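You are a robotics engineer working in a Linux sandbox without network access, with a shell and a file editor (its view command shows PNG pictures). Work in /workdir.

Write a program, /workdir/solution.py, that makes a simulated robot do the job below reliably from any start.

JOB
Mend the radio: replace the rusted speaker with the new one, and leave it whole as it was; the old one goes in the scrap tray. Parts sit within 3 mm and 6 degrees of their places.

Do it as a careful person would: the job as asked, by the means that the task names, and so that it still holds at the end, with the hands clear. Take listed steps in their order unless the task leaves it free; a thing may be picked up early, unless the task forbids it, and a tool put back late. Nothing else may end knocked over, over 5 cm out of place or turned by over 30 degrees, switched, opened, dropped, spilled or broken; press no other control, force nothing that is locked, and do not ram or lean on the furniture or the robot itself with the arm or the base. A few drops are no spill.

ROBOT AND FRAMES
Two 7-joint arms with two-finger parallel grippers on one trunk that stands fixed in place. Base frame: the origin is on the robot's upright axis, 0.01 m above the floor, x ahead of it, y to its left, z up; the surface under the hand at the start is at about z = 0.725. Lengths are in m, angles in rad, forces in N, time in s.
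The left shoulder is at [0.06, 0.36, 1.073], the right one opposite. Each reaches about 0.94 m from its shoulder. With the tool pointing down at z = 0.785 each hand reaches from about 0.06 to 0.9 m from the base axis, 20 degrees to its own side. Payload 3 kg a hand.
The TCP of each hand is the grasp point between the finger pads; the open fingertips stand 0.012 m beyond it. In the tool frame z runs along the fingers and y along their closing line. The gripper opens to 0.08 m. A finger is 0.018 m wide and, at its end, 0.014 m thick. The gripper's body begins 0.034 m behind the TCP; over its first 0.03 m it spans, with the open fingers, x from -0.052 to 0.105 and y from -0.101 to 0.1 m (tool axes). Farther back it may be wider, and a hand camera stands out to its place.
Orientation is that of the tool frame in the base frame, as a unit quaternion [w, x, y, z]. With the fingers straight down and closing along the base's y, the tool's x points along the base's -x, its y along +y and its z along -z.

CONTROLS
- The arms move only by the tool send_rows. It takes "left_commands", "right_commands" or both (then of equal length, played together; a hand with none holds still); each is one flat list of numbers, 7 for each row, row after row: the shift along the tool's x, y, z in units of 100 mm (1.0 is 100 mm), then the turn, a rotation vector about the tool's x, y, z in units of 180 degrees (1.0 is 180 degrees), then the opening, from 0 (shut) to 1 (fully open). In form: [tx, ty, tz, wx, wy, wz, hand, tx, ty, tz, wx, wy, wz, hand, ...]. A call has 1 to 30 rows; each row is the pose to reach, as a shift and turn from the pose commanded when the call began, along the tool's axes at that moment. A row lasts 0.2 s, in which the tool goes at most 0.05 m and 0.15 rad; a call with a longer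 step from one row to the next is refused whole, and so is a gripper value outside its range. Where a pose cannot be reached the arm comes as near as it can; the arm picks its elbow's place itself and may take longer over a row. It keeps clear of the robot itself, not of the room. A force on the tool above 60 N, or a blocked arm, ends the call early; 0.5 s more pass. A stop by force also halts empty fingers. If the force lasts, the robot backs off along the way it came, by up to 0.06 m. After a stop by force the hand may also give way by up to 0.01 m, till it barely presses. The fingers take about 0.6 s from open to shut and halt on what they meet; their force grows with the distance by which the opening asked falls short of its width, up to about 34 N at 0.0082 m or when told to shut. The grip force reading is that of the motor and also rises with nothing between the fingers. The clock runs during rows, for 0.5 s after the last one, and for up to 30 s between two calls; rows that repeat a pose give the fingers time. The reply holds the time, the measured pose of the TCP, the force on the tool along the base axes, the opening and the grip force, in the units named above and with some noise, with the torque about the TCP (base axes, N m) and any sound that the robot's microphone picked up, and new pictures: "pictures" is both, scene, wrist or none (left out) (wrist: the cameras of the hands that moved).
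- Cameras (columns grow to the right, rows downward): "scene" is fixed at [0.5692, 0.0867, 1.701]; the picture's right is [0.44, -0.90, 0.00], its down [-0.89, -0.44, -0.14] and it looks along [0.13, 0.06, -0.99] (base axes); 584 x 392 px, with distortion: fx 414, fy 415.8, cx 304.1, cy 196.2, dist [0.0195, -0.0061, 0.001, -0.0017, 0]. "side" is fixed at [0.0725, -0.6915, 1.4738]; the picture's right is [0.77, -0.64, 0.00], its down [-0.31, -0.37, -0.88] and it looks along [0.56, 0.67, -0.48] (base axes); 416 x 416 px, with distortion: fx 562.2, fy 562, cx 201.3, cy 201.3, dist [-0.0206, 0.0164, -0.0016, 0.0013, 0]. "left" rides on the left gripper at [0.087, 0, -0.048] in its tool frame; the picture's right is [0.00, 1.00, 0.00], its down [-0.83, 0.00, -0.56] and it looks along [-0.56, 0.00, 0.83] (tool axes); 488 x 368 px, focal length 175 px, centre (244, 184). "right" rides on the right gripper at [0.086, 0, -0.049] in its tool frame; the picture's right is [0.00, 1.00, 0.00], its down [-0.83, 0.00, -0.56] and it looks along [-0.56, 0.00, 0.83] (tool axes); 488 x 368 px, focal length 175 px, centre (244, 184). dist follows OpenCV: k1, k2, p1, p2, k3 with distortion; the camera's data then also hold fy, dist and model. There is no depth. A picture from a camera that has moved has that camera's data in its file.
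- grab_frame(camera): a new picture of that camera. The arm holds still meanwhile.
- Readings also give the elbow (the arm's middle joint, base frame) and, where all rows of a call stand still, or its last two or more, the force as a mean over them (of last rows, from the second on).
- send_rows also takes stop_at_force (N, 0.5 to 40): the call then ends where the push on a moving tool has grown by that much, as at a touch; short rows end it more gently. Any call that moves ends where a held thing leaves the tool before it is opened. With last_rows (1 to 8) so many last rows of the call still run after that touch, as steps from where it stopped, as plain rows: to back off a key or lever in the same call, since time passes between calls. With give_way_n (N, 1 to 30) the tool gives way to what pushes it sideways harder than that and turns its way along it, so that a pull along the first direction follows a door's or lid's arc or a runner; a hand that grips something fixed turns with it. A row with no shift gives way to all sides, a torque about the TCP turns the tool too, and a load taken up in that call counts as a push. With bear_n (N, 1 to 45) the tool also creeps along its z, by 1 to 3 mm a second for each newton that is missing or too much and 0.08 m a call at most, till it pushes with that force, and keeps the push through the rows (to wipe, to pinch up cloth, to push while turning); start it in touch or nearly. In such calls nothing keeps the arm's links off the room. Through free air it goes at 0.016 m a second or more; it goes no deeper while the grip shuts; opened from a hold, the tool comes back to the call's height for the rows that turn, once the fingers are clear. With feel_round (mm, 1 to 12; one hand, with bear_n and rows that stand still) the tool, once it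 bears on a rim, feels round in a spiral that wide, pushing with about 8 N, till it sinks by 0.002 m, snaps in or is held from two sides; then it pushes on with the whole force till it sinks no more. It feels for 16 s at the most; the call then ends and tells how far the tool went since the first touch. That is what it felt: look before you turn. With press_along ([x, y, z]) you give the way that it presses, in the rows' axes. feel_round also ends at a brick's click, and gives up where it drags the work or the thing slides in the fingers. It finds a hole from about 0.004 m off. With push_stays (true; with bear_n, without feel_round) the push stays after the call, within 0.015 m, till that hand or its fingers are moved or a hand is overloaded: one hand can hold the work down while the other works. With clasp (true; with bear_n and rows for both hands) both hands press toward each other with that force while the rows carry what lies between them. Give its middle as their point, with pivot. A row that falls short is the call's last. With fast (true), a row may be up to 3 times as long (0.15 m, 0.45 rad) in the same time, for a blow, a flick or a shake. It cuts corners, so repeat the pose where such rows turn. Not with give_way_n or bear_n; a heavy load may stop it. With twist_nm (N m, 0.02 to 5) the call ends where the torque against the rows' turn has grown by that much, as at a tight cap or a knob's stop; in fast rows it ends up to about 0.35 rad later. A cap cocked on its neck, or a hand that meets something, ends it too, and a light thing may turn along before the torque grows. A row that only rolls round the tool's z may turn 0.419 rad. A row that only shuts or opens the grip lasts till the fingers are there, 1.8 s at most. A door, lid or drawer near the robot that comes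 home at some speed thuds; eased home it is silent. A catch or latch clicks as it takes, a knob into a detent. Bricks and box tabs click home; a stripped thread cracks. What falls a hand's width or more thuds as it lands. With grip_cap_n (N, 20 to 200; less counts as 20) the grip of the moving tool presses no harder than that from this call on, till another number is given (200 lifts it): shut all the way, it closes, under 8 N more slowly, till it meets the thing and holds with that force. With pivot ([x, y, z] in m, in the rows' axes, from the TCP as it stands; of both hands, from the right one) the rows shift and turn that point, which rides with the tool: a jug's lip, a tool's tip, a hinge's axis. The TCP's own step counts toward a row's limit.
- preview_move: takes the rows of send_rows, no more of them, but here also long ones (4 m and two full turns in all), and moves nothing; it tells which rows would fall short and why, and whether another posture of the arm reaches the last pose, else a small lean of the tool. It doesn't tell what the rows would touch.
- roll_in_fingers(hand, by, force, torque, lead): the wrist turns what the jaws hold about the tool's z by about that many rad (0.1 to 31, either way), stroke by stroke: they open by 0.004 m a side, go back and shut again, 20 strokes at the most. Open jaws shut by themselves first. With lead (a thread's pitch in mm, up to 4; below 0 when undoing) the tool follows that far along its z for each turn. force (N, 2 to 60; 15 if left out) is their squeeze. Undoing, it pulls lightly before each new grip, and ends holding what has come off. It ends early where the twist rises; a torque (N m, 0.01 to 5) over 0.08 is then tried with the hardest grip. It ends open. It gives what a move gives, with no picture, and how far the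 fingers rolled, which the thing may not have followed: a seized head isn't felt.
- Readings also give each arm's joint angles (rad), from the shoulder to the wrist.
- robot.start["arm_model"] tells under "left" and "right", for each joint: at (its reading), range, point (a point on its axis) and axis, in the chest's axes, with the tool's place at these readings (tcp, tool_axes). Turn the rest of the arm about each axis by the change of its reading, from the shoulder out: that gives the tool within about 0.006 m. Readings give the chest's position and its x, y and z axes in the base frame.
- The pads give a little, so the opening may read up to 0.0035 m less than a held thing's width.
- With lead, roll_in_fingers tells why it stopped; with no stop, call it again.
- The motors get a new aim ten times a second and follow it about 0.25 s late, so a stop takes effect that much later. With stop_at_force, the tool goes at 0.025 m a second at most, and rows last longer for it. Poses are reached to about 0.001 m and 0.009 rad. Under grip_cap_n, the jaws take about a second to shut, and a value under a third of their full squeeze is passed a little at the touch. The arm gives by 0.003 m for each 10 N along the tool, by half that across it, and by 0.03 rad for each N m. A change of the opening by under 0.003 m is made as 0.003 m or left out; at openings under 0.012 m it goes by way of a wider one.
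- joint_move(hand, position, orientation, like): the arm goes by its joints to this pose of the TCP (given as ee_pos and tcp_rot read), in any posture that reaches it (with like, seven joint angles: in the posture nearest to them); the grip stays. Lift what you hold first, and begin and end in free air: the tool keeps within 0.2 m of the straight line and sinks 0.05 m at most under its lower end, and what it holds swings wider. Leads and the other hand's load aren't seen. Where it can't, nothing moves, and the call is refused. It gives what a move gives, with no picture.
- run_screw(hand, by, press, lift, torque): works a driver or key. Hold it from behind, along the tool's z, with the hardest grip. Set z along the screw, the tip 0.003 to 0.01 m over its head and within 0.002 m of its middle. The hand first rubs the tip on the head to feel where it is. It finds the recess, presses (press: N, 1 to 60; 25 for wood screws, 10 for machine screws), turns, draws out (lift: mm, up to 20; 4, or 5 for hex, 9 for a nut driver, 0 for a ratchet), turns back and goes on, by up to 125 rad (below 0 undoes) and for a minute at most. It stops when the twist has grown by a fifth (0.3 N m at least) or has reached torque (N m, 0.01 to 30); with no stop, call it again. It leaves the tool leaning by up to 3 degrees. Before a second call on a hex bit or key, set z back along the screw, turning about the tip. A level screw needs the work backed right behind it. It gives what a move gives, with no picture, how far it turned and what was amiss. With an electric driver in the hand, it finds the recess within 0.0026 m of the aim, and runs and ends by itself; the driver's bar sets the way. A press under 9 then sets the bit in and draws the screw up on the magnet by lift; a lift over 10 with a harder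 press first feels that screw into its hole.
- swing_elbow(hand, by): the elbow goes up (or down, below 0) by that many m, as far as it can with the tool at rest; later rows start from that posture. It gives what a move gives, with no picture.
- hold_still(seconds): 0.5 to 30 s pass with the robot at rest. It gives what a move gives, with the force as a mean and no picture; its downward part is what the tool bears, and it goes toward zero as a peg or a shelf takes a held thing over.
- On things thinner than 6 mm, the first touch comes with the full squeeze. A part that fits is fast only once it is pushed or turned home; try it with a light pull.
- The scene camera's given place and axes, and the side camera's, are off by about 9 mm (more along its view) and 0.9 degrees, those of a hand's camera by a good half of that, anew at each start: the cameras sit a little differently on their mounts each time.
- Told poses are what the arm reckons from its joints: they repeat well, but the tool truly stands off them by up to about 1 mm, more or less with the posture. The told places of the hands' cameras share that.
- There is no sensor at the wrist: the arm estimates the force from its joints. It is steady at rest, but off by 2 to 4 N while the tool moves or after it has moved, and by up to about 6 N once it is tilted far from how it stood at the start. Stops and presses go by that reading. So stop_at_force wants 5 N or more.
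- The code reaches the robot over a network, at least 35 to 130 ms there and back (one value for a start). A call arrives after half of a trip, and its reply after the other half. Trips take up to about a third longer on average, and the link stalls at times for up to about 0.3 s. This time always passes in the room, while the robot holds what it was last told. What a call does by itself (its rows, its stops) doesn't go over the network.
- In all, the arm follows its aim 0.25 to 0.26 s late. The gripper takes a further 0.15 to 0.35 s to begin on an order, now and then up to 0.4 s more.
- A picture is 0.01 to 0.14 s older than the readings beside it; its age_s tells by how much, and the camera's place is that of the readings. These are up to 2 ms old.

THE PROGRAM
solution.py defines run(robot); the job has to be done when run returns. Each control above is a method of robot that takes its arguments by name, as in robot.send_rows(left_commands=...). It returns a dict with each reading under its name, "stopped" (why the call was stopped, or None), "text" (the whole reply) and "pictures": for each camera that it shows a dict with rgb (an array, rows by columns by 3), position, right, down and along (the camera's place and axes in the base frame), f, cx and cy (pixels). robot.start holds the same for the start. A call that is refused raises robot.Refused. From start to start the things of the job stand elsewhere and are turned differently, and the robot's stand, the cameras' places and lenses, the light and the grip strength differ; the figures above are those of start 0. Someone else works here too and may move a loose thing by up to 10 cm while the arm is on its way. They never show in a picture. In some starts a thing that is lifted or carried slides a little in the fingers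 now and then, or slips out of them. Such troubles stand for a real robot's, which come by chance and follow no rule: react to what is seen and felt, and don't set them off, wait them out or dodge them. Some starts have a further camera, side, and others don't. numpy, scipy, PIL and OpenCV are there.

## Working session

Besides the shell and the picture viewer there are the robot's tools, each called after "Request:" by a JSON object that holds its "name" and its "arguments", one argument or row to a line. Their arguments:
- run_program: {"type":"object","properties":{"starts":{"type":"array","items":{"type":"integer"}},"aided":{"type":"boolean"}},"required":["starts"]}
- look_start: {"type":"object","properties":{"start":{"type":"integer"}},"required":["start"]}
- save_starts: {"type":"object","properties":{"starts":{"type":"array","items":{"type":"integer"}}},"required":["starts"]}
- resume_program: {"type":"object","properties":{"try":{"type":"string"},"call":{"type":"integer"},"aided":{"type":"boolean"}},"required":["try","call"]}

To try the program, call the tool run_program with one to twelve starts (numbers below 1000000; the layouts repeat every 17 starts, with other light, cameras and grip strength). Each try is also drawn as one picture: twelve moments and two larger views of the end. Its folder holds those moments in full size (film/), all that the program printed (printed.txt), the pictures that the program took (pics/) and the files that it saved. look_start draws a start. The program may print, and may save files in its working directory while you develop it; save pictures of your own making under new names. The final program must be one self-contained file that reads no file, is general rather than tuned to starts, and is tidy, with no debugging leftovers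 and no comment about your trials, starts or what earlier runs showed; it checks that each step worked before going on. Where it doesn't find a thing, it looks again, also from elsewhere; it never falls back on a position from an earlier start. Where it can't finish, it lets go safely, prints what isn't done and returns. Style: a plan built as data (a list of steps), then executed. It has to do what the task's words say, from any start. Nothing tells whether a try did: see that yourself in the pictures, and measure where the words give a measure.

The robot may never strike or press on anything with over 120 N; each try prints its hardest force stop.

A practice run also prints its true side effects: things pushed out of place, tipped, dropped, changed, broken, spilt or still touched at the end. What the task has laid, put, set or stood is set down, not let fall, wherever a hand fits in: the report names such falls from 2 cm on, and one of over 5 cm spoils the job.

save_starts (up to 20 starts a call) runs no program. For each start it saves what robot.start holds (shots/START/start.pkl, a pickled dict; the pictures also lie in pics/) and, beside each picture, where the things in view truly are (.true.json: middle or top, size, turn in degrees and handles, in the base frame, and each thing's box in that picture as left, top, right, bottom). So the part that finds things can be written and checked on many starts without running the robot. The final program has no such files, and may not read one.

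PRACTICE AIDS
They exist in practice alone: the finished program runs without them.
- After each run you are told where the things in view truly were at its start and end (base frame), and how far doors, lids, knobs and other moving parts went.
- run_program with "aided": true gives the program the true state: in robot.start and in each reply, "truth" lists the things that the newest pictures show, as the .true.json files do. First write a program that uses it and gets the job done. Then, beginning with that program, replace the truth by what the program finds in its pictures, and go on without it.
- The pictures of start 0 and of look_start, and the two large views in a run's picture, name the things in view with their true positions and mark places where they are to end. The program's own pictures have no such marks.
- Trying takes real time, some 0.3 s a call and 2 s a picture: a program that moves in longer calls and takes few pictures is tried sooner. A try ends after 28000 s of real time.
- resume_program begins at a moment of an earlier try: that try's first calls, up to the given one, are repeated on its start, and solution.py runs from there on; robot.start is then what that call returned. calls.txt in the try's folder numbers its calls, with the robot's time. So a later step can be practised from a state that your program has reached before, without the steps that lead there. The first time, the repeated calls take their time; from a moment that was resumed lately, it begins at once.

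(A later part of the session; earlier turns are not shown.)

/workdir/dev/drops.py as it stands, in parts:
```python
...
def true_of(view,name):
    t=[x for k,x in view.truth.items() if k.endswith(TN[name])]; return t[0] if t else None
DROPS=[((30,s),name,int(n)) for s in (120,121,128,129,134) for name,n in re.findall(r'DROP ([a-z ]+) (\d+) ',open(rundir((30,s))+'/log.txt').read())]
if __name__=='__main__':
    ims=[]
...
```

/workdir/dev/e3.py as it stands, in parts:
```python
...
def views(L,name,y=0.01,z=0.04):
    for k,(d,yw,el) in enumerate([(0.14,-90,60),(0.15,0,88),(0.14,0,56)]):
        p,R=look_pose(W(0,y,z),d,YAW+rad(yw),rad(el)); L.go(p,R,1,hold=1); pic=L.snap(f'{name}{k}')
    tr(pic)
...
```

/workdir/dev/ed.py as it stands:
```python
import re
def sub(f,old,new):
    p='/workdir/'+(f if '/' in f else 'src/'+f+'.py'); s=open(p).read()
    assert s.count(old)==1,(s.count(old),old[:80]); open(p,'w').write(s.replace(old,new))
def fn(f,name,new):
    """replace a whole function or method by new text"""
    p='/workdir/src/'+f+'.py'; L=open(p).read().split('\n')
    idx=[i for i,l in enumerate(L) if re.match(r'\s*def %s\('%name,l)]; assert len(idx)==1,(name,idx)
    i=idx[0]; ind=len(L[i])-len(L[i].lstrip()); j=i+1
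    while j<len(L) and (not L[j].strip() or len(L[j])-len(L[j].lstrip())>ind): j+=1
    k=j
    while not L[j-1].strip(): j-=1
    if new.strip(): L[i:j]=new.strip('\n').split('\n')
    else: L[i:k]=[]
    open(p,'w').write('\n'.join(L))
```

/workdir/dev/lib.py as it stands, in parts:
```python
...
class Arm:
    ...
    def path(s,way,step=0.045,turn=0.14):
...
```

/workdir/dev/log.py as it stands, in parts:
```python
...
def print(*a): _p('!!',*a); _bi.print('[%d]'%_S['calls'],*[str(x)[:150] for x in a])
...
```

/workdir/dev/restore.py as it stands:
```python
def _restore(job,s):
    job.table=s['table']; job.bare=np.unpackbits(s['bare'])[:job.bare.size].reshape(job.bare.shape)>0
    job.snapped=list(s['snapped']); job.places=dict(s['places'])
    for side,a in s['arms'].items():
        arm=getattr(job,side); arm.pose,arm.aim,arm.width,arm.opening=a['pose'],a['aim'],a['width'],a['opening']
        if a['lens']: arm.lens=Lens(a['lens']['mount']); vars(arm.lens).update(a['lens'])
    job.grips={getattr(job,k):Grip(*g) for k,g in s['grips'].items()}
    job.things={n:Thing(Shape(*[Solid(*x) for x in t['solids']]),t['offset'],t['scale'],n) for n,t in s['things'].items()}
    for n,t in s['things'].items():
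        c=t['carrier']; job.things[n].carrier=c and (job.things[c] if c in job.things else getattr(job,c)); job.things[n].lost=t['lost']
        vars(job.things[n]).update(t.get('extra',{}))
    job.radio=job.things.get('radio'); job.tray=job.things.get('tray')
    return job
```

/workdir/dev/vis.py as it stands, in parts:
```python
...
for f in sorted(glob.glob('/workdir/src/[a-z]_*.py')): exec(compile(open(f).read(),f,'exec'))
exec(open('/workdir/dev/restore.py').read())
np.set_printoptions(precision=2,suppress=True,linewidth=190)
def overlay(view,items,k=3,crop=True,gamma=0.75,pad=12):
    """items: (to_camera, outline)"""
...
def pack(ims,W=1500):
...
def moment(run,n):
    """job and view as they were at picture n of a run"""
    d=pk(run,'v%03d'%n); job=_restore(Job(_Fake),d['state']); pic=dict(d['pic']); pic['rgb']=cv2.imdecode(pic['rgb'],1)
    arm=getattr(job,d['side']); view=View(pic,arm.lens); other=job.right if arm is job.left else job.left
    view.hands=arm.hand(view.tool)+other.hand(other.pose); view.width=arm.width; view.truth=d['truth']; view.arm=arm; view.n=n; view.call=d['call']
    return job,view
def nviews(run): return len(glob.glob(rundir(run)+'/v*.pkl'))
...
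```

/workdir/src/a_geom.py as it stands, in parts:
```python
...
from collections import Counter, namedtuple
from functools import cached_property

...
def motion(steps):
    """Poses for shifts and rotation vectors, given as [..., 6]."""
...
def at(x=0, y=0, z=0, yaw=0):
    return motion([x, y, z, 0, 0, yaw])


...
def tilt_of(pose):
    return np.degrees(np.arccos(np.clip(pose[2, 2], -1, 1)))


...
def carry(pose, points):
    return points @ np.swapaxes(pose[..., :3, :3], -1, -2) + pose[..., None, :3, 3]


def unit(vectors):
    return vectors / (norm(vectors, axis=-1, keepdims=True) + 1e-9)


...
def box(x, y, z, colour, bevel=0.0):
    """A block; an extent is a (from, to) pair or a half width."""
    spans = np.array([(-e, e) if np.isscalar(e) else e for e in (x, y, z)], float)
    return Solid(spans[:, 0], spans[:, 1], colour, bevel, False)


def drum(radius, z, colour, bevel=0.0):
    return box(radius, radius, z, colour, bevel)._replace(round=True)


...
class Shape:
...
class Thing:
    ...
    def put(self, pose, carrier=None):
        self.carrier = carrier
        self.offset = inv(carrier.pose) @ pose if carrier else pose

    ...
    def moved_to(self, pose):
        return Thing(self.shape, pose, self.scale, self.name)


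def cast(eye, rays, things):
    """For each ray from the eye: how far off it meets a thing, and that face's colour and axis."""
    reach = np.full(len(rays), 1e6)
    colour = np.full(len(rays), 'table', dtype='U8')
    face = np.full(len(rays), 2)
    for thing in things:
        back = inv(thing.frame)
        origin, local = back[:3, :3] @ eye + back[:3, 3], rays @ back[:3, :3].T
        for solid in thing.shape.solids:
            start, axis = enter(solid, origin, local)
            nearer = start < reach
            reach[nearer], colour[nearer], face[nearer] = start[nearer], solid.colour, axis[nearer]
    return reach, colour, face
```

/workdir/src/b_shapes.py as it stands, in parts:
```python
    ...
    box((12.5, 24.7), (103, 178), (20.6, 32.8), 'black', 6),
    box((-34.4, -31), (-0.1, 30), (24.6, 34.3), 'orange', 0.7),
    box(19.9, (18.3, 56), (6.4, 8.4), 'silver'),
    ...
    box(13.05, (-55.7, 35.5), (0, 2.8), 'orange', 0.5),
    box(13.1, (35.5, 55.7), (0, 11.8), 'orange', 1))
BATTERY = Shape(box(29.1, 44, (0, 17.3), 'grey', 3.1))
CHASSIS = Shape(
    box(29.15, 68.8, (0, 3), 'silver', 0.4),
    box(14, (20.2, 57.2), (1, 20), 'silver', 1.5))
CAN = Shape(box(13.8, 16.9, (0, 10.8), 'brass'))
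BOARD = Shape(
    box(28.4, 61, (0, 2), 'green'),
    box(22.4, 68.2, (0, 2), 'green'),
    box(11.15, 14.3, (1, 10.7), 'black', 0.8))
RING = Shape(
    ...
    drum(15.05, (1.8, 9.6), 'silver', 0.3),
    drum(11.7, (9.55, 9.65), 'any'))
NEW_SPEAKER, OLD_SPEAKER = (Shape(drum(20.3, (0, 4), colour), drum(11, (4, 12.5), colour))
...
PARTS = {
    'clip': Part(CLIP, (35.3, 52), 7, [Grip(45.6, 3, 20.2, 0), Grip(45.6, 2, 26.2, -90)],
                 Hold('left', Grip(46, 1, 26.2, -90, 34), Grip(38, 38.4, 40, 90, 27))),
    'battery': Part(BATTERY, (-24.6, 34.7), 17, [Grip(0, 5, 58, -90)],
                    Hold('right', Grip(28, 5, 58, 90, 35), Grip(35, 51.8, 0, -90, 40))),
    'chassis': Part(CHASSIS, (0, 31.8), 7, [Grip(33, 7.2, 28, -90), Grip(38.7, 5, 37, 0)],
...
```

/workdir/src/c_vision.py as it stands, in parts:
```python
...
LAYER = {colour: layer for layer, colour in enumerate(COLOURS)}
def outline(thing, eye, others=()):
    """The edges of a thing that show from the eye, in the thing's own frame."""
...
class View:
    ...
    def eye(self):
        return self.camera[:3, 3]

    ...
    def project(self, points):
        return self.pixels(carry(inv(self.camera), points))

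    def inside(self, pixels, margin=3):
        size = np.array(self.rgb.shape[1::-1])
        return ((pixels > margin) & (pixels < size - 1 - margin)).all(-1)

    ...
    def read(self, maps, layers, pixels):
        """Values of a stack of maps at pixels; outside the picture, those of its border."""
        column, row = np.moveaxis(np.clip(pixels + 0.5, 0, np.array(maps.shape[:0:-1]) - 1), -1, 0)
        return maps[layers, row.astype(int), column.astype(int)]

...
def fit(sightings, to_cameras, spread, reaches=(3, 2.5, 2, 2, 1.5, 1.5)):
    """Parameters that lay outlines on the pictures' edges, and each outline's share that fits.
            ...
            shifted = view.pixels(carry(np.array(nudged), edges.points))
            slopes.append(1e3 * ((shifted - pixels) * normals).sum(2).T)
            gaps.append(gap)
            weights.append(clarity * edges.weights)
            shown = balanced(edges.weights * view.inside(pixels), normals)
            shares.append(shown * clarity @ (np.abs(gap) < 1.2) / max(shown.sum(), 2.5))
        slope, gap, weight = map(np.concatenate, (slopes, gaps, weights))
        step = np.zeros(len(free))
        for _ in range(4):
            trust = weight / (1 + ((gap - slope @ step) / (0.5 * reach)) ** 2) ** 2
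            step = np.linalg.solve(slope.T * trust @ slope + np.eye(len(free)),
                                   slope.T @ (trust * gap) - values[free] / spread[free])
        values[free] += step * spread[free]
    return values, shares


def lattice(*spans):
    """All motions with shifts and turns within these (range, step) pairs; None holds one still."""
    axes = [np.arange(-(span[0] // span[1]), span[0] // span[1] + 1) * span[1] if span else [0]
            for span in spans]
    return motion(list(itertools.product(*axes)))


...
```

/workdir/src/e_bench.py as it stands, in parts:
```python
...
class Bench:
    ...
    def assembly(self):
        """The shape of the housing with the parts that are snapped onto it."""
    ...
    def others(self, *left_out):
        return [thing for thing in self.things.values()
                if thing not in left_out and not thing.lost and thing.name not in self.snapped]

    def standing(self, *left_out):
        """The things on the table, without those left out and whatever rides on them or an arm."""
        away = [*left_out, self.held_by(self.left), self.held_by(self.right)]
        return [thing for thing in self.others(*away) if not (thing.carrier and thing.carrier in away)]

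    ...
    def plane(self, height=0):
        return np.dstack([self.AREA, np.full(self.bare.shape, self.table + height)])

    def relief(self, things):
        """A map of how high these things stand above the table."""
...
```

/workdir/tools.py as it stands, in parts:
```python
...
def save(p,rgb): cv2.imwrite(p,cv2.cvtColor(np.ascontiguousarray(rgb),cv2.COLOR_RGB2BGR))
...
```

View /workdir/tmp/a.png

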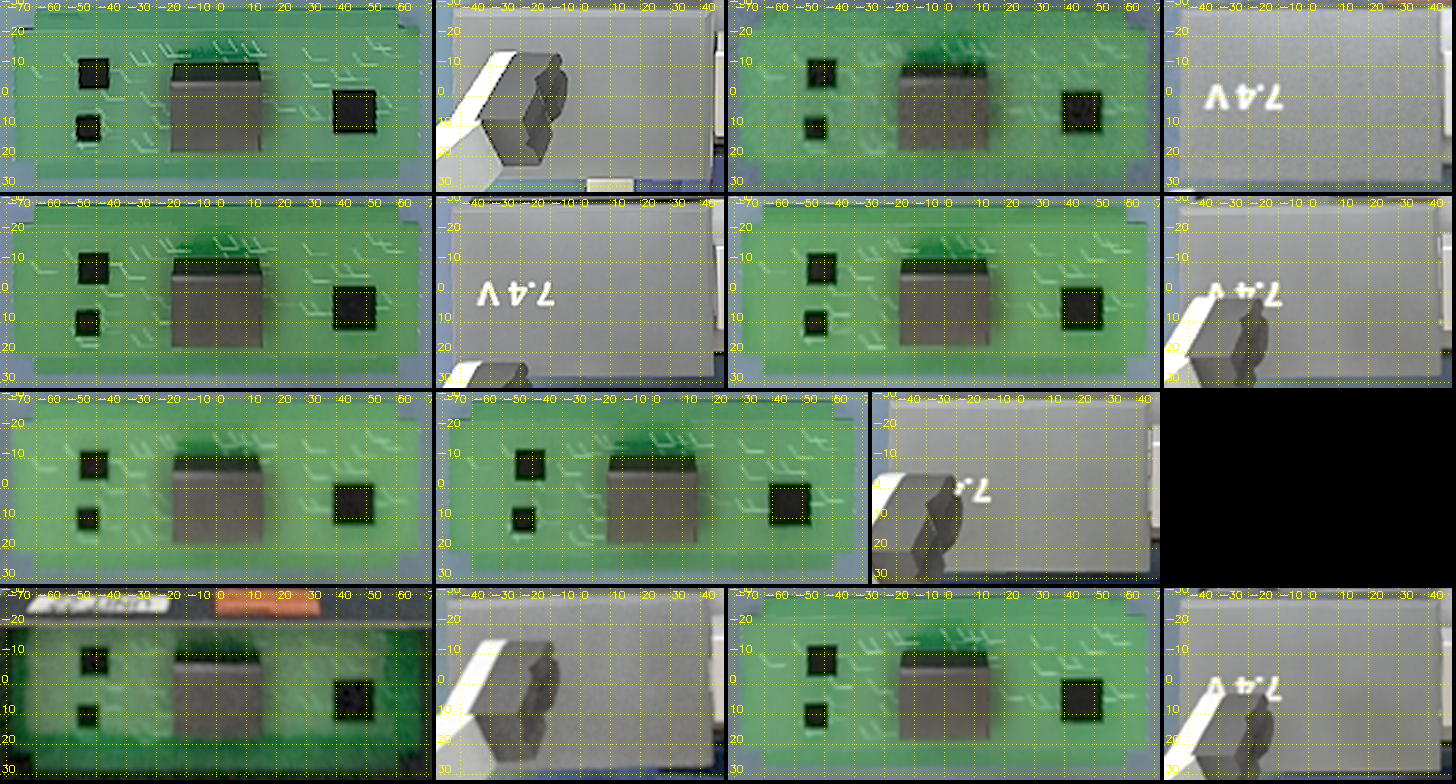

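```bash
cd /workdir; cp -r src bak/4; cat > tmp/e.py <<'E'
import sys; sys.path.insert(0,'/workdir/dev')
from ed import *
fn('a_geom','enter','''
def enter(solid, origins, rays):
    """How far along each ray a solid begins, and when it passes each axis's face; x, y, z come first."""
    near, far = [], []
    if solid.round:
        a = rays[0] ** 2 + rays[1] ** 2 + 1e-12
        b = origins[0] * rays[0] + origins[1] * rays[1]
        square = b * b - a * (origins[0] ** 2 + origins[1] ** 2 - float(solid.high[0]) ** 2)
        half = np.sign(square) * np.sqrt(np.abs(square))
        near, far = [(-b - half) / a] * 2, [(half - b) / a] * 2
    for axis in range(len(near), 3):
        low, high = ((float(end[axis]) - origins[axis]) / (rays[axis] + 1e-12) for end in solid[:2])
        near.append(np.minimum(low, high))
        far.append(np.maximum(low, high))
    start = reduce(np.maximum, near)
    return np.where((start < reduce(np.minimum, far)) & (start > 0), start, np.inf), near
''')
sub('a_geom','import cached_property','import cached_property, reduce')
sub('a_geom','''        origin, local = back[:3, :3] @ eye + back[:3, 3], rays @ back[:3, :3].T
        for solid in thing.shape.solids:
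            start, axis = enter(solid, origin, local)
            nearer = start < reach
            reach[nearer], colour[nearer], face[nearer] = start[nearer], solid.colour, axis[nearer]
''','''        origin, local = back[:3, :3] @ eye + back[:3, 3], back[:3, :3] @ rays.T
        for solid in thing.shape.solids:
            start, faces = enter(solid, origin, local)
            nearer = np.flatnonzero(start < reach)
            reach[nearer], colour[nearer] = start[nearer], solid.colour
            face[nearer] = np.argmax([passed[nearer] for passed in faces], 0)
''')
sub('b_shapes','''    box((-34.4, -31),''','''    box((-27, -13), (84, 111), (19.7, 33.7), 'black', 7),
    box((-8.5, 4), (85, 110), (20.5, 33), 'black', 6),
    box((-34.4, -31),''')
sub('b_shapes',"BATTERY = Shape(box(29.1, 44, (0, 17.3), 'grey', 3.1))","""BATTERY = Shape(
    box(29.1, 44, (0, 17.3), 'grey', 3.1),
    box(3.8, (-33.5, -8.5), (17.2, 17.35), 'silver'))""")
sub('b_shapes',"CAN = Shape(box(13.8, 16.9, (0, 10.8), 'brass'))","""CAN = Shape(
    box(13.8, 16.9, (0, 10.8), 'brass'),
    box(12, 15.1, (-0.05, 0.05), 'any'))""")
sub('b_shapes',"""    box(11.15, 14.3, (1, 10.7), 'black', 0.8))""","""    box(11.15, 14.3, (1, 10.7), 'black', 0.8),
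    box((-12.3, -2.5), (-45.3, -35.7), (1.9, 2.05), 'black'),
    box((6.3, 14.5), (-46.3, -38.7), (1.9, 2.05), 'black'),
    box((-1.7, 12.7), (39.3, 53.2), (1.9, 2.05), 'black'))""")
sub('b_shapes',"""(0, 11.8), 'orange', 1))""","""(0, 11.8), 'orange', 1),
    box(6.6, (40.8, 50.2), (-0.05, 0.05), 'any'))""")
sub('b_shapes',"drum(11.7, (9.55, 9.65), 'any')","drum(11.7, (-0.05, 9.65), 'any')")
E
python3 tmp/e.py; python3 -c "import numpy, scipy, cv2; print(numpy.__version__, scipy.__version__, cv2.__version__)"
cat > dev/t6.py <<'E'
from drops import *
import time
def evidence(self, thing, view, points):
    sight = points - view.eye
    rays = unit(sight)
    reach, known, _ = cast(view.eye, rays, self.others(thing) + view.hands)
    reach = np.minimum(reach, (self.table - 1 - view.eye[2]) / np.minimum(rays[:, 2], -1e-3))
    pixels = view.project(points)
    explained = sum((known == colour) * view.read(view.colour_maps, layer, pixels) for colour, layer in LAYER.items())
    gains = [np.maximum(view.read(view.colour_maps, LAYER[solid.colour], pixels), 0.35) - explained if solid.colour!='any' else 0.6*(1-explained) for solid in thing.shape.solids]
    return rays, reach, np.array(gains) * view.inside(pixels) * (known != 'hand')

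def likely_places(self, thing, views, near):
    size = norm(thing.shape.high[:2] - thing.shape.low[:2]) * thing.scale
    to_bare = self.CELL * cv2.distanceTransform(np.uint8(~self.bare & (self.relief(self.standing(thing)) == 0)), cv2.DIST_L2, 5)
    region = (norm(self.AREA - near, axis=2) < 200)
    merit = np.zeros((5, *self.bare.shape), np.float32)
    heights = np.arange(5) * 14 + 5
    for layer, height in zip(merit, heights):
        points = self.plane(height)[region]
        total, count = 0, 0
        for view in views:
            _, reach, gains = evidence(self, thing, view, points)
            shown = reach > norm(points - view.eye, axis=1) - 3
            total = total + np.maximum(gains[0] - 0.35, -0.1) * shown
        layer[region] = total / len(views)
        layer[:] = cv2.GaussianBlur(layer, (0, 0), size / 6 / self.CELL) - 0.7 * cv2.GaussianBlur(layer, (0, 0), size / 2 / self.CELL)
    merit *= region * np.exp(-norm(self.AREA - near, axis=2) / 200)
    for _ in range(3):
        layer, *cell = np.unravel_index(merit.argmax(), merit.shape)
        place = self.AREA[tuple(cell)]
        yield np.array([*place, self.table + heights[layer]]), merit.max()
        merit[:, norm(self.AREA - place, axis=2) < size / 2] = 0

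def tumble(self, thing, views, place, N=450, iters=22, L=20, K=24):
    rng = np.random.default_rng(0)
    shape = thing.shape
    middle = at(*(shape.low + shape.high) / 2 * thing.scale)
    radius = norm(shape.high - shape.low) / 2 * thing.scale
    seen = [evidence(self, thing, view, place + rng.normal(size=(4 * N, 3)) * (0.5 * radius + 4)) for view in views]
    size = np.diag([thing.scale] * 3 + [1])

    def merit(poses, some):
        total = 0
        back = inv(poses @ inv(middle) @ size).astype(np.float32)
        for view, (rays, reach, gains) in zip(views, seen):
            origins = np.float32(carry(back, view.eye[None])).transpose(2, 0, 1)
            local = back[:, :3, :3].transpose(1, 0, 2) @ np.float32(rays[some].T)
            nearest, gain = np.float32(reach[some]), 0
            for solid, gained in zip(shape.solids, np.float32(gains[:, some])):
                start = enter(solid, origins, local)[0]
                gain = np.where(start < nearest, gained, gain)
                nearest = np.minimum(start, nearest)
            total = total + gain.mean(1)
        return total

    turns = Rotation.create_group('O').as_rotvec(degrees=True)
    poses = at(*place) @ motion([[0, 0, 0, *turn] for turn in turns])
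    tries = poses[:,None]
    yaws=lattice(None,None,None,None,None,(45,15))
    tries = at(*place) @ yaws[None] @ motion([[0, 0, 0, *turn] for turn in turns])[:,None]
    m=merit(tries.reshape(-1,4,4),slice(0,None,4)).reshape(24,-1); poses=tries[np.arange(24),m.argmax(1)]
    for k, spread in enumerate(np.geomspace(0.3, 0.015, iters)):
        steps = rng.normal(size=(len(poses), L, 6)) * spread * ([radius] * 3 + [0]*3 + np.r_[0,0,0,57*radius/np.maximum(np.sqrt(np.maximum(radius**2-((shape.high-shape.low)/2*thing.scale)**2,1)),radius/2.5)])
        steps[:, 0] = 0
        tries = poses[:, None] @ motion(steps.reshape(-1,6)).reshape(len(poses),L,4,4)
        m = merit(tries.reshape(-1, 4, 4), slice(k % 4, None, 4)).reshape(len(poses), L)
        best = np.argsort(-m, axis=1)[:, :4]
        poses = poses @ motion((np.take_along_axis(steps, best[..., None], 1)*np.array([.4,.3,.2,.1])[:,None]).sum(1))
    m = merit(poses, slice(None))
    out = []
    t0=time.time()
    for i in np.argsort(-m)[:12]:
        pose = poses[i]
        for reaches in ((5,4,3),(2.5,2,1.5)):
            trial = thing.moved_to(pose @ inv(middle))
            sightings = [(view, outline(trial, view.eye, self.others(thing) + view.hands)) for view in views]
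            steps, shares = fit(sightings, lambda steps: [inv(view.camera) @ pose @ motion(steps) @ inv(middle) @ size for view in views], (2, 2, 2, 5, 5, 5),reaches)
            pose = pose @ motion(steps)
        count=sum((s-0.4)*e.weights.sum() for s,(v,e) in zip(shares,sightings))/len(views)/(radius*2)
        out.append((np.mean(shares), merit(pose[None], slice(None))[0] / max(m.max(), 1e-3), count, pose, m.max()))
    return sorted(out, key=lambda o: -o[2]*0.5 - o[1]), middle

if __name__=='__main__':
    ims=[]; prev={}
    for run,name,n in DROPS:
        if str(run[1]) not in sys.argv[1:]: continue
        job,_=moment(run,n); views=[moment(run,k)[1] for k in (n-2,n-1,n)]
        for k,p in PARTS.items(): job.things[k].shape=p.shape
        job.radio.shape=job.assembly()
        for (r,k),p in prev.items():
            if r==run: job.things[k].put(p); job.things[k].lost=False
        thing=job.things[name]; t=true_of(views[1],name); c=np.array(t['centre'])*1000
        t0=time.time()
        pl=list(likely_places(job,thing,views,thing.pose[:2,3])); t1=time.time()
        best=min(pl,key=lambda p:norm(p[0]-c))
        out,middle=tumble(job,thing,views,best[0])
        e,m,cnt,pose,top=out[0]
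        alt=next((o for o in out if o[3][:3,2]@pose[:3,2]<0.8),(0,0,0,np.eye(4)))
        print(run[1],name,' '.join('%.0f:%.2f'%(norm(p-c),q) for p,q in pl),'| e%.2f m%.2f n%.2f top %.2f'%(e,m,cnt,top),'d',(pose[:3,3]-c).round(1),'tilt %.0f/%d'%(tilt_of(pose),t['tilt']),'| alt e%.2f m%.2f n%.2f t%.0f'%(*alt[:3],tilt_of(alt[3])),'%.0fs %.0fs'%(t1-t0,time.time()-t1),flush=True)
        prev[run,name]=pose@inv(middle)
E
cd dev; export OMP_NUM_THREADS=1 OPENBLAS_NUM_THREADS=1; (python3 t6.py 120 121 134 > ../tmp/o1 2>&1 & python3 t6.py 128 129 > ../tmp/o2 2>&1; wait); cat ../tmp/o1 ../tmp/o2
```

```text
2.3.5 1.16.1 4.12.0
120 clip 14:0.18 40:0.10 192:0.02 | e0.98 m0.99 n0.72 top 0.75 d [ 0.1 -0.7  0.9] tilt 1/0 | alt e0.71 m0.98 n0.42 t177 0s 1s
120 battery 21:0.27 31:0.12 83:0.10 | e0.87 m0.99 n0.67 top 1.19 d [-0.7 -0.8  0.4] tilt 1/0 | alt e0.90 m0.99 n0.57 t179 0s 1s
120 chassis 6:0.39 125:0.19 150:0.12 | e0.97 m0.99 n0.56 top 1.13 d [-0.6 -0.4  0.4] tilt 0/0 | alt e1.00 m0.99 n0.27 t179 0s 1s
120 can 3:0.42 33:0.20 131:0.15 | e0.91 m0.98 n0.77 top 1.34 d [-0.5 -0.5  2.6] tilt 9/180 | alt e0.00 m0.00 n0.00 t0 0s 1s
120 board 16:0.28 66:0.08 70:0.06 | e0.96 m0.99 n0.85 top 0.93 d [-0.2 -0.2 -0.2] tilt 0/0 | alt e0.95 m0.93 n0.43 t180 0s 1s
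120 ring 205:0.16 129:0.16 209:0.14 | e0.75 m0.85 n0.38 top 0.31 d [109.9 -80.4 -14.4] tilt 27/0 | alt e0.46 m0.87 n0.08 t66 0s 1s
120 old speaker 11:0.42 60:0.14 24:0.13 | e0.71 m0.97 n0.45 top 1.18 d [-0.2 -0.6  7.4] tilt 2/180 | alt e0.98 m0.97 n0.26 t170 0s 1s
120 new speaker 14:0.32 52:0.10 178:0.07 | e0.97 m0.95 n0.84 top 0.69 d [-0.9 -0.2  0.3] tilt 2/0 | alt e0.63 m0.97 n0.32 t41 0s 1s
121 clip 26:0.20 35:0.15 62:0.02 | e0.96 m1.00 n0.69 top 0.77 d [0.8 0.2 1. ] tilt 169/169 | alt e0.83 m0.98 n0.44 t11 0s 1s
121 battery 4:0.48 50:0.10 190:0.07 | e0.78 m0.99 n0.56 top 1.61 d [ 0.3 -0.5  1.1] tilt 0/0 | alt e0.89 m0.99 n0.51 t180 0s 1s
121 chassis 3:0.38 124:0.17 170:0.15 | e0.96 m0.99 n0.50 top 1.14 d [-0.2  0.1  1.3] tilt 1/0 | alt e1.00 m1.00 n0.22 t179 0s 1s
121 can 1:0.41 89:0.19 105:0.18 | e0.99 m0.96 n0.85 top 1.45 d [-0.1 -0.6  0.5] tilt 2/0 | alt e0.59 m0.83 n0.30 t50 0s 1s
121 board 9:0.31 67:0.10 77:0.04 | e0.98 m0.99 n1.15 top 1.14 d [0.7 0.1 0. ] tilt 0/0 | alt e0.98 m0.93 n0.74 t180 0s 1s
121 ring 164:0.14 193:0.12 195:0.11 | e0.73 m0.89 n0.40 top 0.36 d [ 100.3 -129.   -11.2] tilt 27/0 | alt e0.52 m0.97 n0.15 t62 0s 1s
121 old speaker 6:0.43 50:0.14 30:0.11 | e0.92 m0.98 n0.71 top 1.25 d [-0.2 -0.8  0.6] tilt 1/0 | alt e0.77 m0.99 n0.18 t172 0s 1s
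121 new speaker 7:0.29 191:0.12 194:0.08 | e0.63 m0.97 n0.26 top 0.47 d [ 7.   4.1 -0.5] tilt 35/0 | alt e0.52 m0.93 n0.08 t139 0s 1s
134 clip 19:0.16 35:0.09 91:0.07 | e0.97 m0.97 n0.65 top 0.62 d [-0.  -1.4  1.4] tilt 0/0 | alt e0.68 m0.94 n0.37 t179 0s 1s
134 battery 13:0.38 38:0.19 80:0.11 | e0.81 m1.00 n0.65 top 1.57 d [-0.7  0.   0.7] tilt 1/0 | alt e0.81 m1.00 n0.53 t177 0s 1s
134 chassis 16:0.36 57:0.17 154:0.15 | e0.98 m0.99 n0.57 top 1.08 d [ 0.1 -0.9  0.8] tilt 12/13 | alt e1.00 m0.99 n0.26 t168 0s 1s
134 can 17:0.15 223:0.12 37:0.10 | e0.81 m0.88 n1.07 top 0.75 d [0.9 0.3 0.3] tilt 91/90 | alt e0.81 m0.85 n0.65 t89 0s 1s
134 board 8:0.32 73:0.13 71:0.10 | e0.96 m0.96 n1.12 top 1.11 d [-0.3  0.   0.3] tilt 1/0 | alt e0.96 m0.90 n0.70 t179 0s 1s
134 ring 24:0.11 189:0.10 125:0.09 | e0.55 m0.88 n0.18 top 0.28 d [ 2.5 -3.6  3.2] tilt 160/58 | alt e0.35 m0.99 n-0.11 t12 0s 1s
134 old speaker 2:0.31 38:0.19 75:0.08 | e0.94 m0.98 n0.69 top 1.01 d [-0.8 -0.5  0.2] tilt 1/0 | alt e0.98 m0.99 n0.20 t173 0s 1s
134 new speaker 100:0.10 14:0.08 191:0.07 | e0.69 m0.93 n0.34 top 0.39 d [-0.2  1.1  7.6] tilt 12/165 | alt e0.67 m0.97 n0.10 t166 0s 1s
128 clip 14:0.23 44:0.12 135:0.01 | e0.97 m0.99 n0.73 top 0.78 d [-0.2 -0.   0.3] tilt 175/175 | alt e0.88 m0.98 n0.55 t7 0s 1s
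128 battery 15:0.40 38:0.20 170:0.06 | e0.80 m1.00 n0.52 top 1.50 d [-0.3 -0.6  0.6] tilt 1/0 | alt e0.79 m0.99 n0.44 t179 0s 1s
128 chassis 21:0.32 121:0.20 55:0.16 | e0.97 m0.99 n0.56 top 1.13 d [-0.8 -0.1  0.7] tilt 10/12 | alt e1.00 m0.99 n0.21 t168 0s 1s
128 can 17:0.30 25:0.19 37:0.14 | e0.44 m0.96 n0.09 top 0.74 d [-2.3 -3.8  5.3] tilt 94/90 | alt e0.51 m0.91 n0.15 t86 0s 1s
128 board 13:0.26 76:0.08 71:0.08 | e0.75 m0.96 n0.64 top 0.95 d [ 0.1 -0.6 -0.7] tilt 26/26 | alt e0.70 m0.90 n0.37 t154 0s 1s
128 ring 125:0.16 183:0.15 185:0.15 | e0.67 m0.93 n0.32 top 0.35 d [ 97.1 -91.2 -14.3] tilt 26/0 | alt e0.23 m0.93 n-0.19 t74 0s 1s
128 old speaker 8:0.46 56:0.11 56:0.09 | e0.70 m0.95 n0.41 top 1.24 d [0.2 1.  7. ] tilt 12/166 | alt e1.00 m0.98 n0.26 t179 0s 1s
128 new speaker 10:0.37 201:0.18 210:0.14 | e0.92 m0.91 n0.66 top 0.97 d [-0.3 -0.4  0.2] tilt 16/17 | alt e1.00 m0.98 n0.17 t155 0s 1s
129 clip 27:0.13 34:0.07 82:0.06 | e0.95 m0.93 n0.62 top 0.51 d [-0.2  0.8  0.5] tilt 179/180 | alt e0.79 m0.92 n0.38 t2 0s 1s
129 battery 13:0.39 38:0.18 147:0.11 | e0.89 m1.00 n0.71 top 1.55 d [ 1.  -0.4  0.2] tilt 0/0 | alt e0.81 m0.99 n0.53 t179 0s 1s
129 chassis 15:0.40 126:0.19 165:0.15 | e0.98 m0.99 n0.55 top 1.25 d [-0.   0.5  0.5] tilt 4/4 | alt e1.00 m0.98 n0.29 t176 0s 1s
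129 can 9:0.27 16:0.19 36:0.11 | e0.95 m0.95 n0.72 top 0.83 d [0.6 0.3 0.9] tilt 8/180 | alt e0.00 m0.00 n0.00 t0 0s 1s
129 board 12:0.33 64:0.19 82:0.06 | e0.96 m0.99 n1.11 top 1.12 d [-0.   0.6 -0.5] tilt 0/0 | alt e0.98 m0.93 n0.73 t180 0s 1s
129 ring 200:0.13 201:0.13 198:0.12 | e0.45 m0.90 n-0.03 top 0.60 d [162.5  95.9  58.4] tilt 127/177 | alt e0.28 m0.96 n-0.18 t38 0s 1s
129 old speaker 5:0.48 59:0.12 59:0.09 | e0.75 m0.97 n0.52 top 1.36 d [0.4 0.1 7.7] tilt 4/180 | alt e0.67 m0.99 n0.20 t178 0s 1s
129 new speaker 195:0.12 211:0.12 201:0.11 | e0.44 m0.97 n0.08 top 0.84 d [182.4  54.7  55.4] tilt 121/138 | alt e0.22 m0.99 n-0.09 t66 0s 1s
```

```bash
cd /workdir/dev; cat > d4.py <<'E'
from drops import *
import os
def hsv(v,job,thing,pts):
    P=carry(thing.frame,np.array(pts,float)); r,_,_=cast(v.eye,unit(P-v.eye),job.others()+v.hands); px=v.project(P)
    ok=(r>norm(P-v.eye,axis=1)-1)&v.inside(px)
    if ok.sum()<1: return None
    c=np.median(v.smooth[tuple(np.round(px[ok]).astype(int).T[::-1])],0)
    return cv2.cvtColor((c/200)[None,None].astype(np.float32),cv2.COLOR_RGB2HSV)[0,0]
for run in [(29,104),(29,106),(29,108),(29,110),(29,111),(29,109),(29,114),(28,102),(28,105),(26,115),(26,103)]:
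    S={k:[] for k in('disp','ring','spk','chassis')}
    for n in range(30,min(nviews(run),56),1):
        job,v=moment(run,n); T=job.things
        for k,t,pts in (('disp',job.radio,[(x,y,8.4) for x in(-10,0,10) for y in(28,37,46)]),('ring',T['ring'],[(17.7*np.cos(a),17.7*np.sin(a),1.8) for a in range(7)]),('spk',T['new speaker'],[(16*np.cos(a),16*np.sin(a),4) for a in range(7)]),('chassis',T['chassis'],[(0,y,3) for y in(-30,-10,5)])):
            h=hsv(v,job,t,pts)
            if h is not None and norm(t.pose[:3,3]-v.eye)<230: S[k].append(h)
    print(run[1],*['%s H%.0f S%.2f-%.2f V%.2f-%.2f |'%(k,np.median(np.array(s)[:,0]),*np.percentile(np.array(s)[:,1],[10,90]),*np.percentile(np.array(s)[:,2],[10,90])) for k,s in S.items() if s])
E
python3 d4.py
```

```text
104 disp H46 S0.19-0.24 V0.17-0.63 | ring H55 S0.06-0.30 V0.27-0.61 | spk H45 S0.10-0.19 V0.48-0.72 | chassis H35 S0.07-0.09 V0.79-0.85 |
106 disp H48 S0.14-0.20 V0.12-0.57 | ring H86 S0.02-0.05 V0.25-0.62 | spk H52 S0.04-0.17 V0.44-0.82 | chassis H38 S0.04-0.07 V0.82-0.90 |
108 disp H48 S0.12-0.24 V0.23-0.63 | ring H75 S0.03-0.15 V0.29-0.75 | spk H55 S0.04-0.17 V0.54-0.92 | chassis H39 S0.02-0.05 V0.81-0.97 |
110 disp H43 S0.16-0.20 V0.13-0.67 | ring H52 S0.04-0.08 V0.26-0.67 | spk H41 S0.10-0.18 V0.49-0.86 | chassis H34 S0.05-0.08 V0.88-1.01 |
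111 disp H40 S0.17-0.25 V0.23-0.61 | ring H56 S0.04-0.13 V0.19-0.62 | spk H39 S0.10-0.20 V0.52-0.66 | chassis H29 S0.05-0.10 V0.87-0.95 |
109 disp H41 S0.08-0.20 V0.15-0.71 | ring H49 S0.05-0.07 V0.42-0.76 | spk H37 S0.11-0.18 V0.41-0.75 | chassis H26 S0.07-0.09 V1.00-1.07 |
114 disp H50 S0.17-0.22 V0.13-0.61 | ring H55 S0.10-0.34 V0.26-0.36 | spk H47 S0.15-0.15 V0.72-0.72 | chassis H34 S0.02-0.05 V0.92-0.97 |
102 disp H46 S0.26-0.27 V0.58-0.69 | ring H58 S0.03-0.16 V0.29-0.80 | spk H45 S0.20-0.21 V0.79-0.84 | chassis H35 S0.08-0.11 V0.62-0.99 |
105 disp H41 S0.23-0.25 V0.25-0.65 | ring H43 S0.04-0.11 V0.24-0.54 | spk H35 S0.08-0.18 V0.66-0.82 | chassis H33 S0.06-0.13 V0.70-1.14 |
115 disp H40 S0.20-0.22 V0.14-0.63 | ring H57 S0.04-0.13 V0.27-0.66 | spk H34 S0.06-0.15 V0.50-0.54 | chassis H40 S0.06-0.15 V0.72-1.01 |
103
```

```bash
cd /workdir; cat > tmp/e.py <<'E'
import sys; sys.path.insert(0,'/workdir/dev')
from ed import *
f='dev/t6.py'
sub(f,'''    gains = [np.maximum(view.read(view.colour_maps, LAYER[solid.colour], pixels), 0.35) - explained if solid.colour!='any' else 0.6*(1-explained) for solid in thing.shape.solids]
''','''    explained *= np.where(known == thing.shape.colour, 0.35, 1)
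    gains = [np.maximum(view.read(view.colour_maps, LAYER[solid.colour], pixels), 0.35) - explained for solid in thing.shape.solids]
    gains = [np.maximum(gains[0],0) if solid.colour=='any' else g for g,solid in zip(gains,thing.shape.solids)]
''')
sub(f,'''            total = total + gain.mean(1)
''','''            total = total + gain.mean(1)
            if edges:
                pick=slice(some.start,None,len(shape.corner)//70+1)
                frames = inv(view.camera) @ inv(back)
                pixels = view.pixels(carry(frames, shape.corner[pick]))
                along = view.pixels(carry(frames, shape.corner[pick]+0.1*np.cross(shape.face_a[pick],shape.face_b[pick])))-pixels
                layers = np.round(np.arctan2(-along[...,0], along[...,1]) * 8 / np.pi).astype(int) % 8
                sight = origins.transpose(1,2,0)-shape.corner[pick]
                shows = ((sight*shape.face_a[pick]).sum(2)>0)|((sight*shape.face_b[pick]).sum(2)>0)
                total = total + edges*(view.read(view.edge_maps,layers,pixels)*shows).sum(1)/np.maximum(shows.sum(1),10)
''')
sub(f,"def merit(poses, some):","def merit(poses, some, edges=0.5):")
sub(f,"range(3):\n        layer","range(4):\n        layer")
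sub(f,"(s-0.4)","(s-0.7)")
sub(f,"merit(pose[None], slice(None))[0] / max(m.max(), 1e-3)","merit(pose[None], slice(None),0)[0]/len(views)")
sub(f,"key=lambda o: -o[2]*0.5 - o[1]","key=lambda o: -o[2] - o[1]")
sub(f,"iters=22, L=20","iters=36, L=24")
sub(f,'''        best=min(pl,key=lambda p:norm(p[0]-c))
        out,middle=tumble(job,thing,views,best[0])
''','''        out=[]
        for p,q in pl:
            if q<0.5*pl[0][1]: break
            o,middle=tumble(job,thing,views,p); out+=o
        out.sort(key=lambda o: -o[2] - o[1])
''')
sub(f,"if o[3][:3,2]@pose[:3,2]<0.8)","if o[3][:3,2]@pose[:3,2]<0.9 or norm(o[3][:3,3]-pose[:3,3])>6)")
sub(f,"        prev[run,name]=pose@inv(middle)","""        prev[run,name]=pose@inv(middle)
        if norm(pose[:3,3]-c)>2.5 or abs(tilt_of(pose)-t['tilt'])>6:
            tr=thing.moved_to(pose@inv(middle)); save('/workdir/tmp/bad_%d_%s.png'%(run[1],name[:3]),pack([overlay(v,[(inv(v.camera)@tr.frame,outline(tr,v.eye,job.others(thing)+v.hands))],4) for v in views]))""")
E
python3 tmp/e.py; cat > dev/t6.sh <<'E'
cd /workdir/dev; rm -f ../tmp/bad_*; export OMP_NUM_THREADS=1 OPENBLAS_NUM_THREADS=1; (python3 t6.py 120 121 134 > ../tmp/o1 2>&1 & python3 t6.py 128 129 > ../tmp/o2 2>&1; wait); cat ../tmp/o1 ../tmp/o2 | sed 's/  */ /g; s/ top [0-9.]*//; s/ 0s / /'| grep -E "${1:-.}"
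python3 -c "
from vis import *
f=sorted(glob.glob('/workdir/tmp/bad_*')); print([x[17:-4] for x in f]); cv2.imwrite('/workdir/tmp/a.png',pack([cv2.imread(x) for x in f],1900))"
E
bash dev/t6.sh 'can|ring|speak|rror'
```

```text
120 can 3:0.42 33:0.20 131:0.15 116:0.14 | e0.95 m0.43 n0.67 d [-0.4 -0.2 0.8] tilt 172/180 | alt e0.94 m0.44 n0.34 t9 2s
120 ring 205:0.16 94:0.16 129:0.16 209:0.14 | e0.80 m0.10 n0.07 d [108.3 -81.1 -13.3] tilt 161/0 | alt e0.71 m0.07 n0.03 t24 8s
120 old speaker 11:0.42 60:0.14 24:0.13 48:0.05 | e0.71 m0.38 n0.01 d [-0.2 -0.8 7.9] tilt 3/180 | alt e0.00 m0.00 n0.00 t0 2s
120 new speaker 14:0.31 79:0.14 93:0.12 52:0.11 | e0.98 m0.22 n0.40 d [-0.9 -0.2 0.3] tilt 1/0 | alt e1.00 m0.17 n0.15 t177 2s
121 can 1:0.41 89:0.19 105:0.18 83:0.17 | e0.99 m0.46 n0.41 d [-0.2 -0.6 0.4] tilt 0/0 | alt e0.60 m0.46 n-0.22 t179 2s
121 ring 90:0.16 95:0.14 164:0.14 88:0.14 | e0.80 m0.20 n0.20 d [-81.5 -44.1 -4.4] tilt 2/0 | alt e0.93 m0.16 n0.20 t163 8s
121 old speaker 6:0.43 50:0.14 30:0.11 47:0.07 | e0.92 m0.41 n0.31 d [-0.1 -0.8 0.6] tilt 1/0 | alt e0.00 m0.00 n0.00 t0 2s
121 new speaker 7:0.29 120:0.18 96:0.14 114:0.12 | e0.97 m0.12 n0.35 d [ 0. -0.3 1.1] tilt 3/0 | alt e0.95 m0.12 n0.07 t166 3s
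134 can 17:0.15 223:0.12 37:0.10 199:0.09 | e0.85 m0.13 n0.37 d [0.3 0.5 0.6] tilt 88/90 | alt e0.81 m0.21 n0.17 t89 7s
134 ring 24:0.16 96:0.15 92:0.14 93:0.14 | e0.90 m0.08 n0.35 d [-1.6 0.3 1.5] tilt 56/58 | alt e0.78 m0.23 n0.17 t2 8s
134 old speaker 2:0.31 38:0.19 75:0.08 196:0.07 | e0.94 m0.33 n0.30 d [-0.8 -0.5 0.2] tilt 1/0 | alt e0.00 m0.00 n0.00 t0 3s
134 new speaker 99:0.14 123:0.12 100:0.10 120:0.09 | e0.44 m0.19 n-0.08 d [80.8 50.8 34.2] tilt 166/165 | alt e0.72 m0.07 n0.00 t170 6s
128 can 17:0.30 25:0.19 37:0.14 23:0.11 | e0.79 m0.18 n0.10 d [ 5.4 -3.5 5. ] tilt 117/90 | alt e0.75 m0.18 n0.07 t63 3s
128 ring 86:0.17 125:0.16 183:0.15 185:0.15 | e0.73 m0.24 n0.07 d [-88.2 7.1 -4.1] tilt 3/0 | alt e0.75 m0.23 n0.05 t170 8s
128 old speaker 8:0.46 56:0.11 56:0.09 32:0.04 | e1.00 m0.41 n0.14 d [-0.1 0.8 4.3] tilt 175/166 | alt e0.70 m0.40 n-0.00 t12 2s
128 new speaker 10:0.36 105:0.22 201:0.18 96:0.15 | e0.92 m0.30 n0.28 d [-0.4 -0.4 0.3] tilt 16/17 | alt e0.75 m0.28 n0.03 t165 3s
129 can 9:0.27 16:0.19 36:0.11 48:0.06 | e0.92 m0.26 n0.54 d [ 0.9 0.3 -0.3] tilt 174/180 | alt e0.92 m0.26 n0.27 t18 3s
129 ring 22:0.17 115:0.14 200:0.13 201:0.13 | e0.96 m0.16 n0.25 d [ 1.3 -1.1 -1. ] tilt 160/177 | alt e0.46 m0.21 n-0.25 t152 8s
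129 old speaker 5:0.48 59:0.12 59:0.09 137:0.02 | e1.00 m0.45 n0.14 d [-0. 0.6 3. ] tilt 171/180 | alt e0.73 m0.44 n0.05 t5 2s
129 new speaker 108:0.15 114:0.13 195:0.12 125:0.12 | e0.52 m0.27 n0.03 d [185.5 57.1 53. ] tilt 126/138 | alt e0.42 m0.27 n-0.03 t126 6s
['120_can', '120_old', '120_rin', '121_rin', '128_can', '128_old', '128_rin', '129_new', '129_old', '129_rin', '134_new']
```

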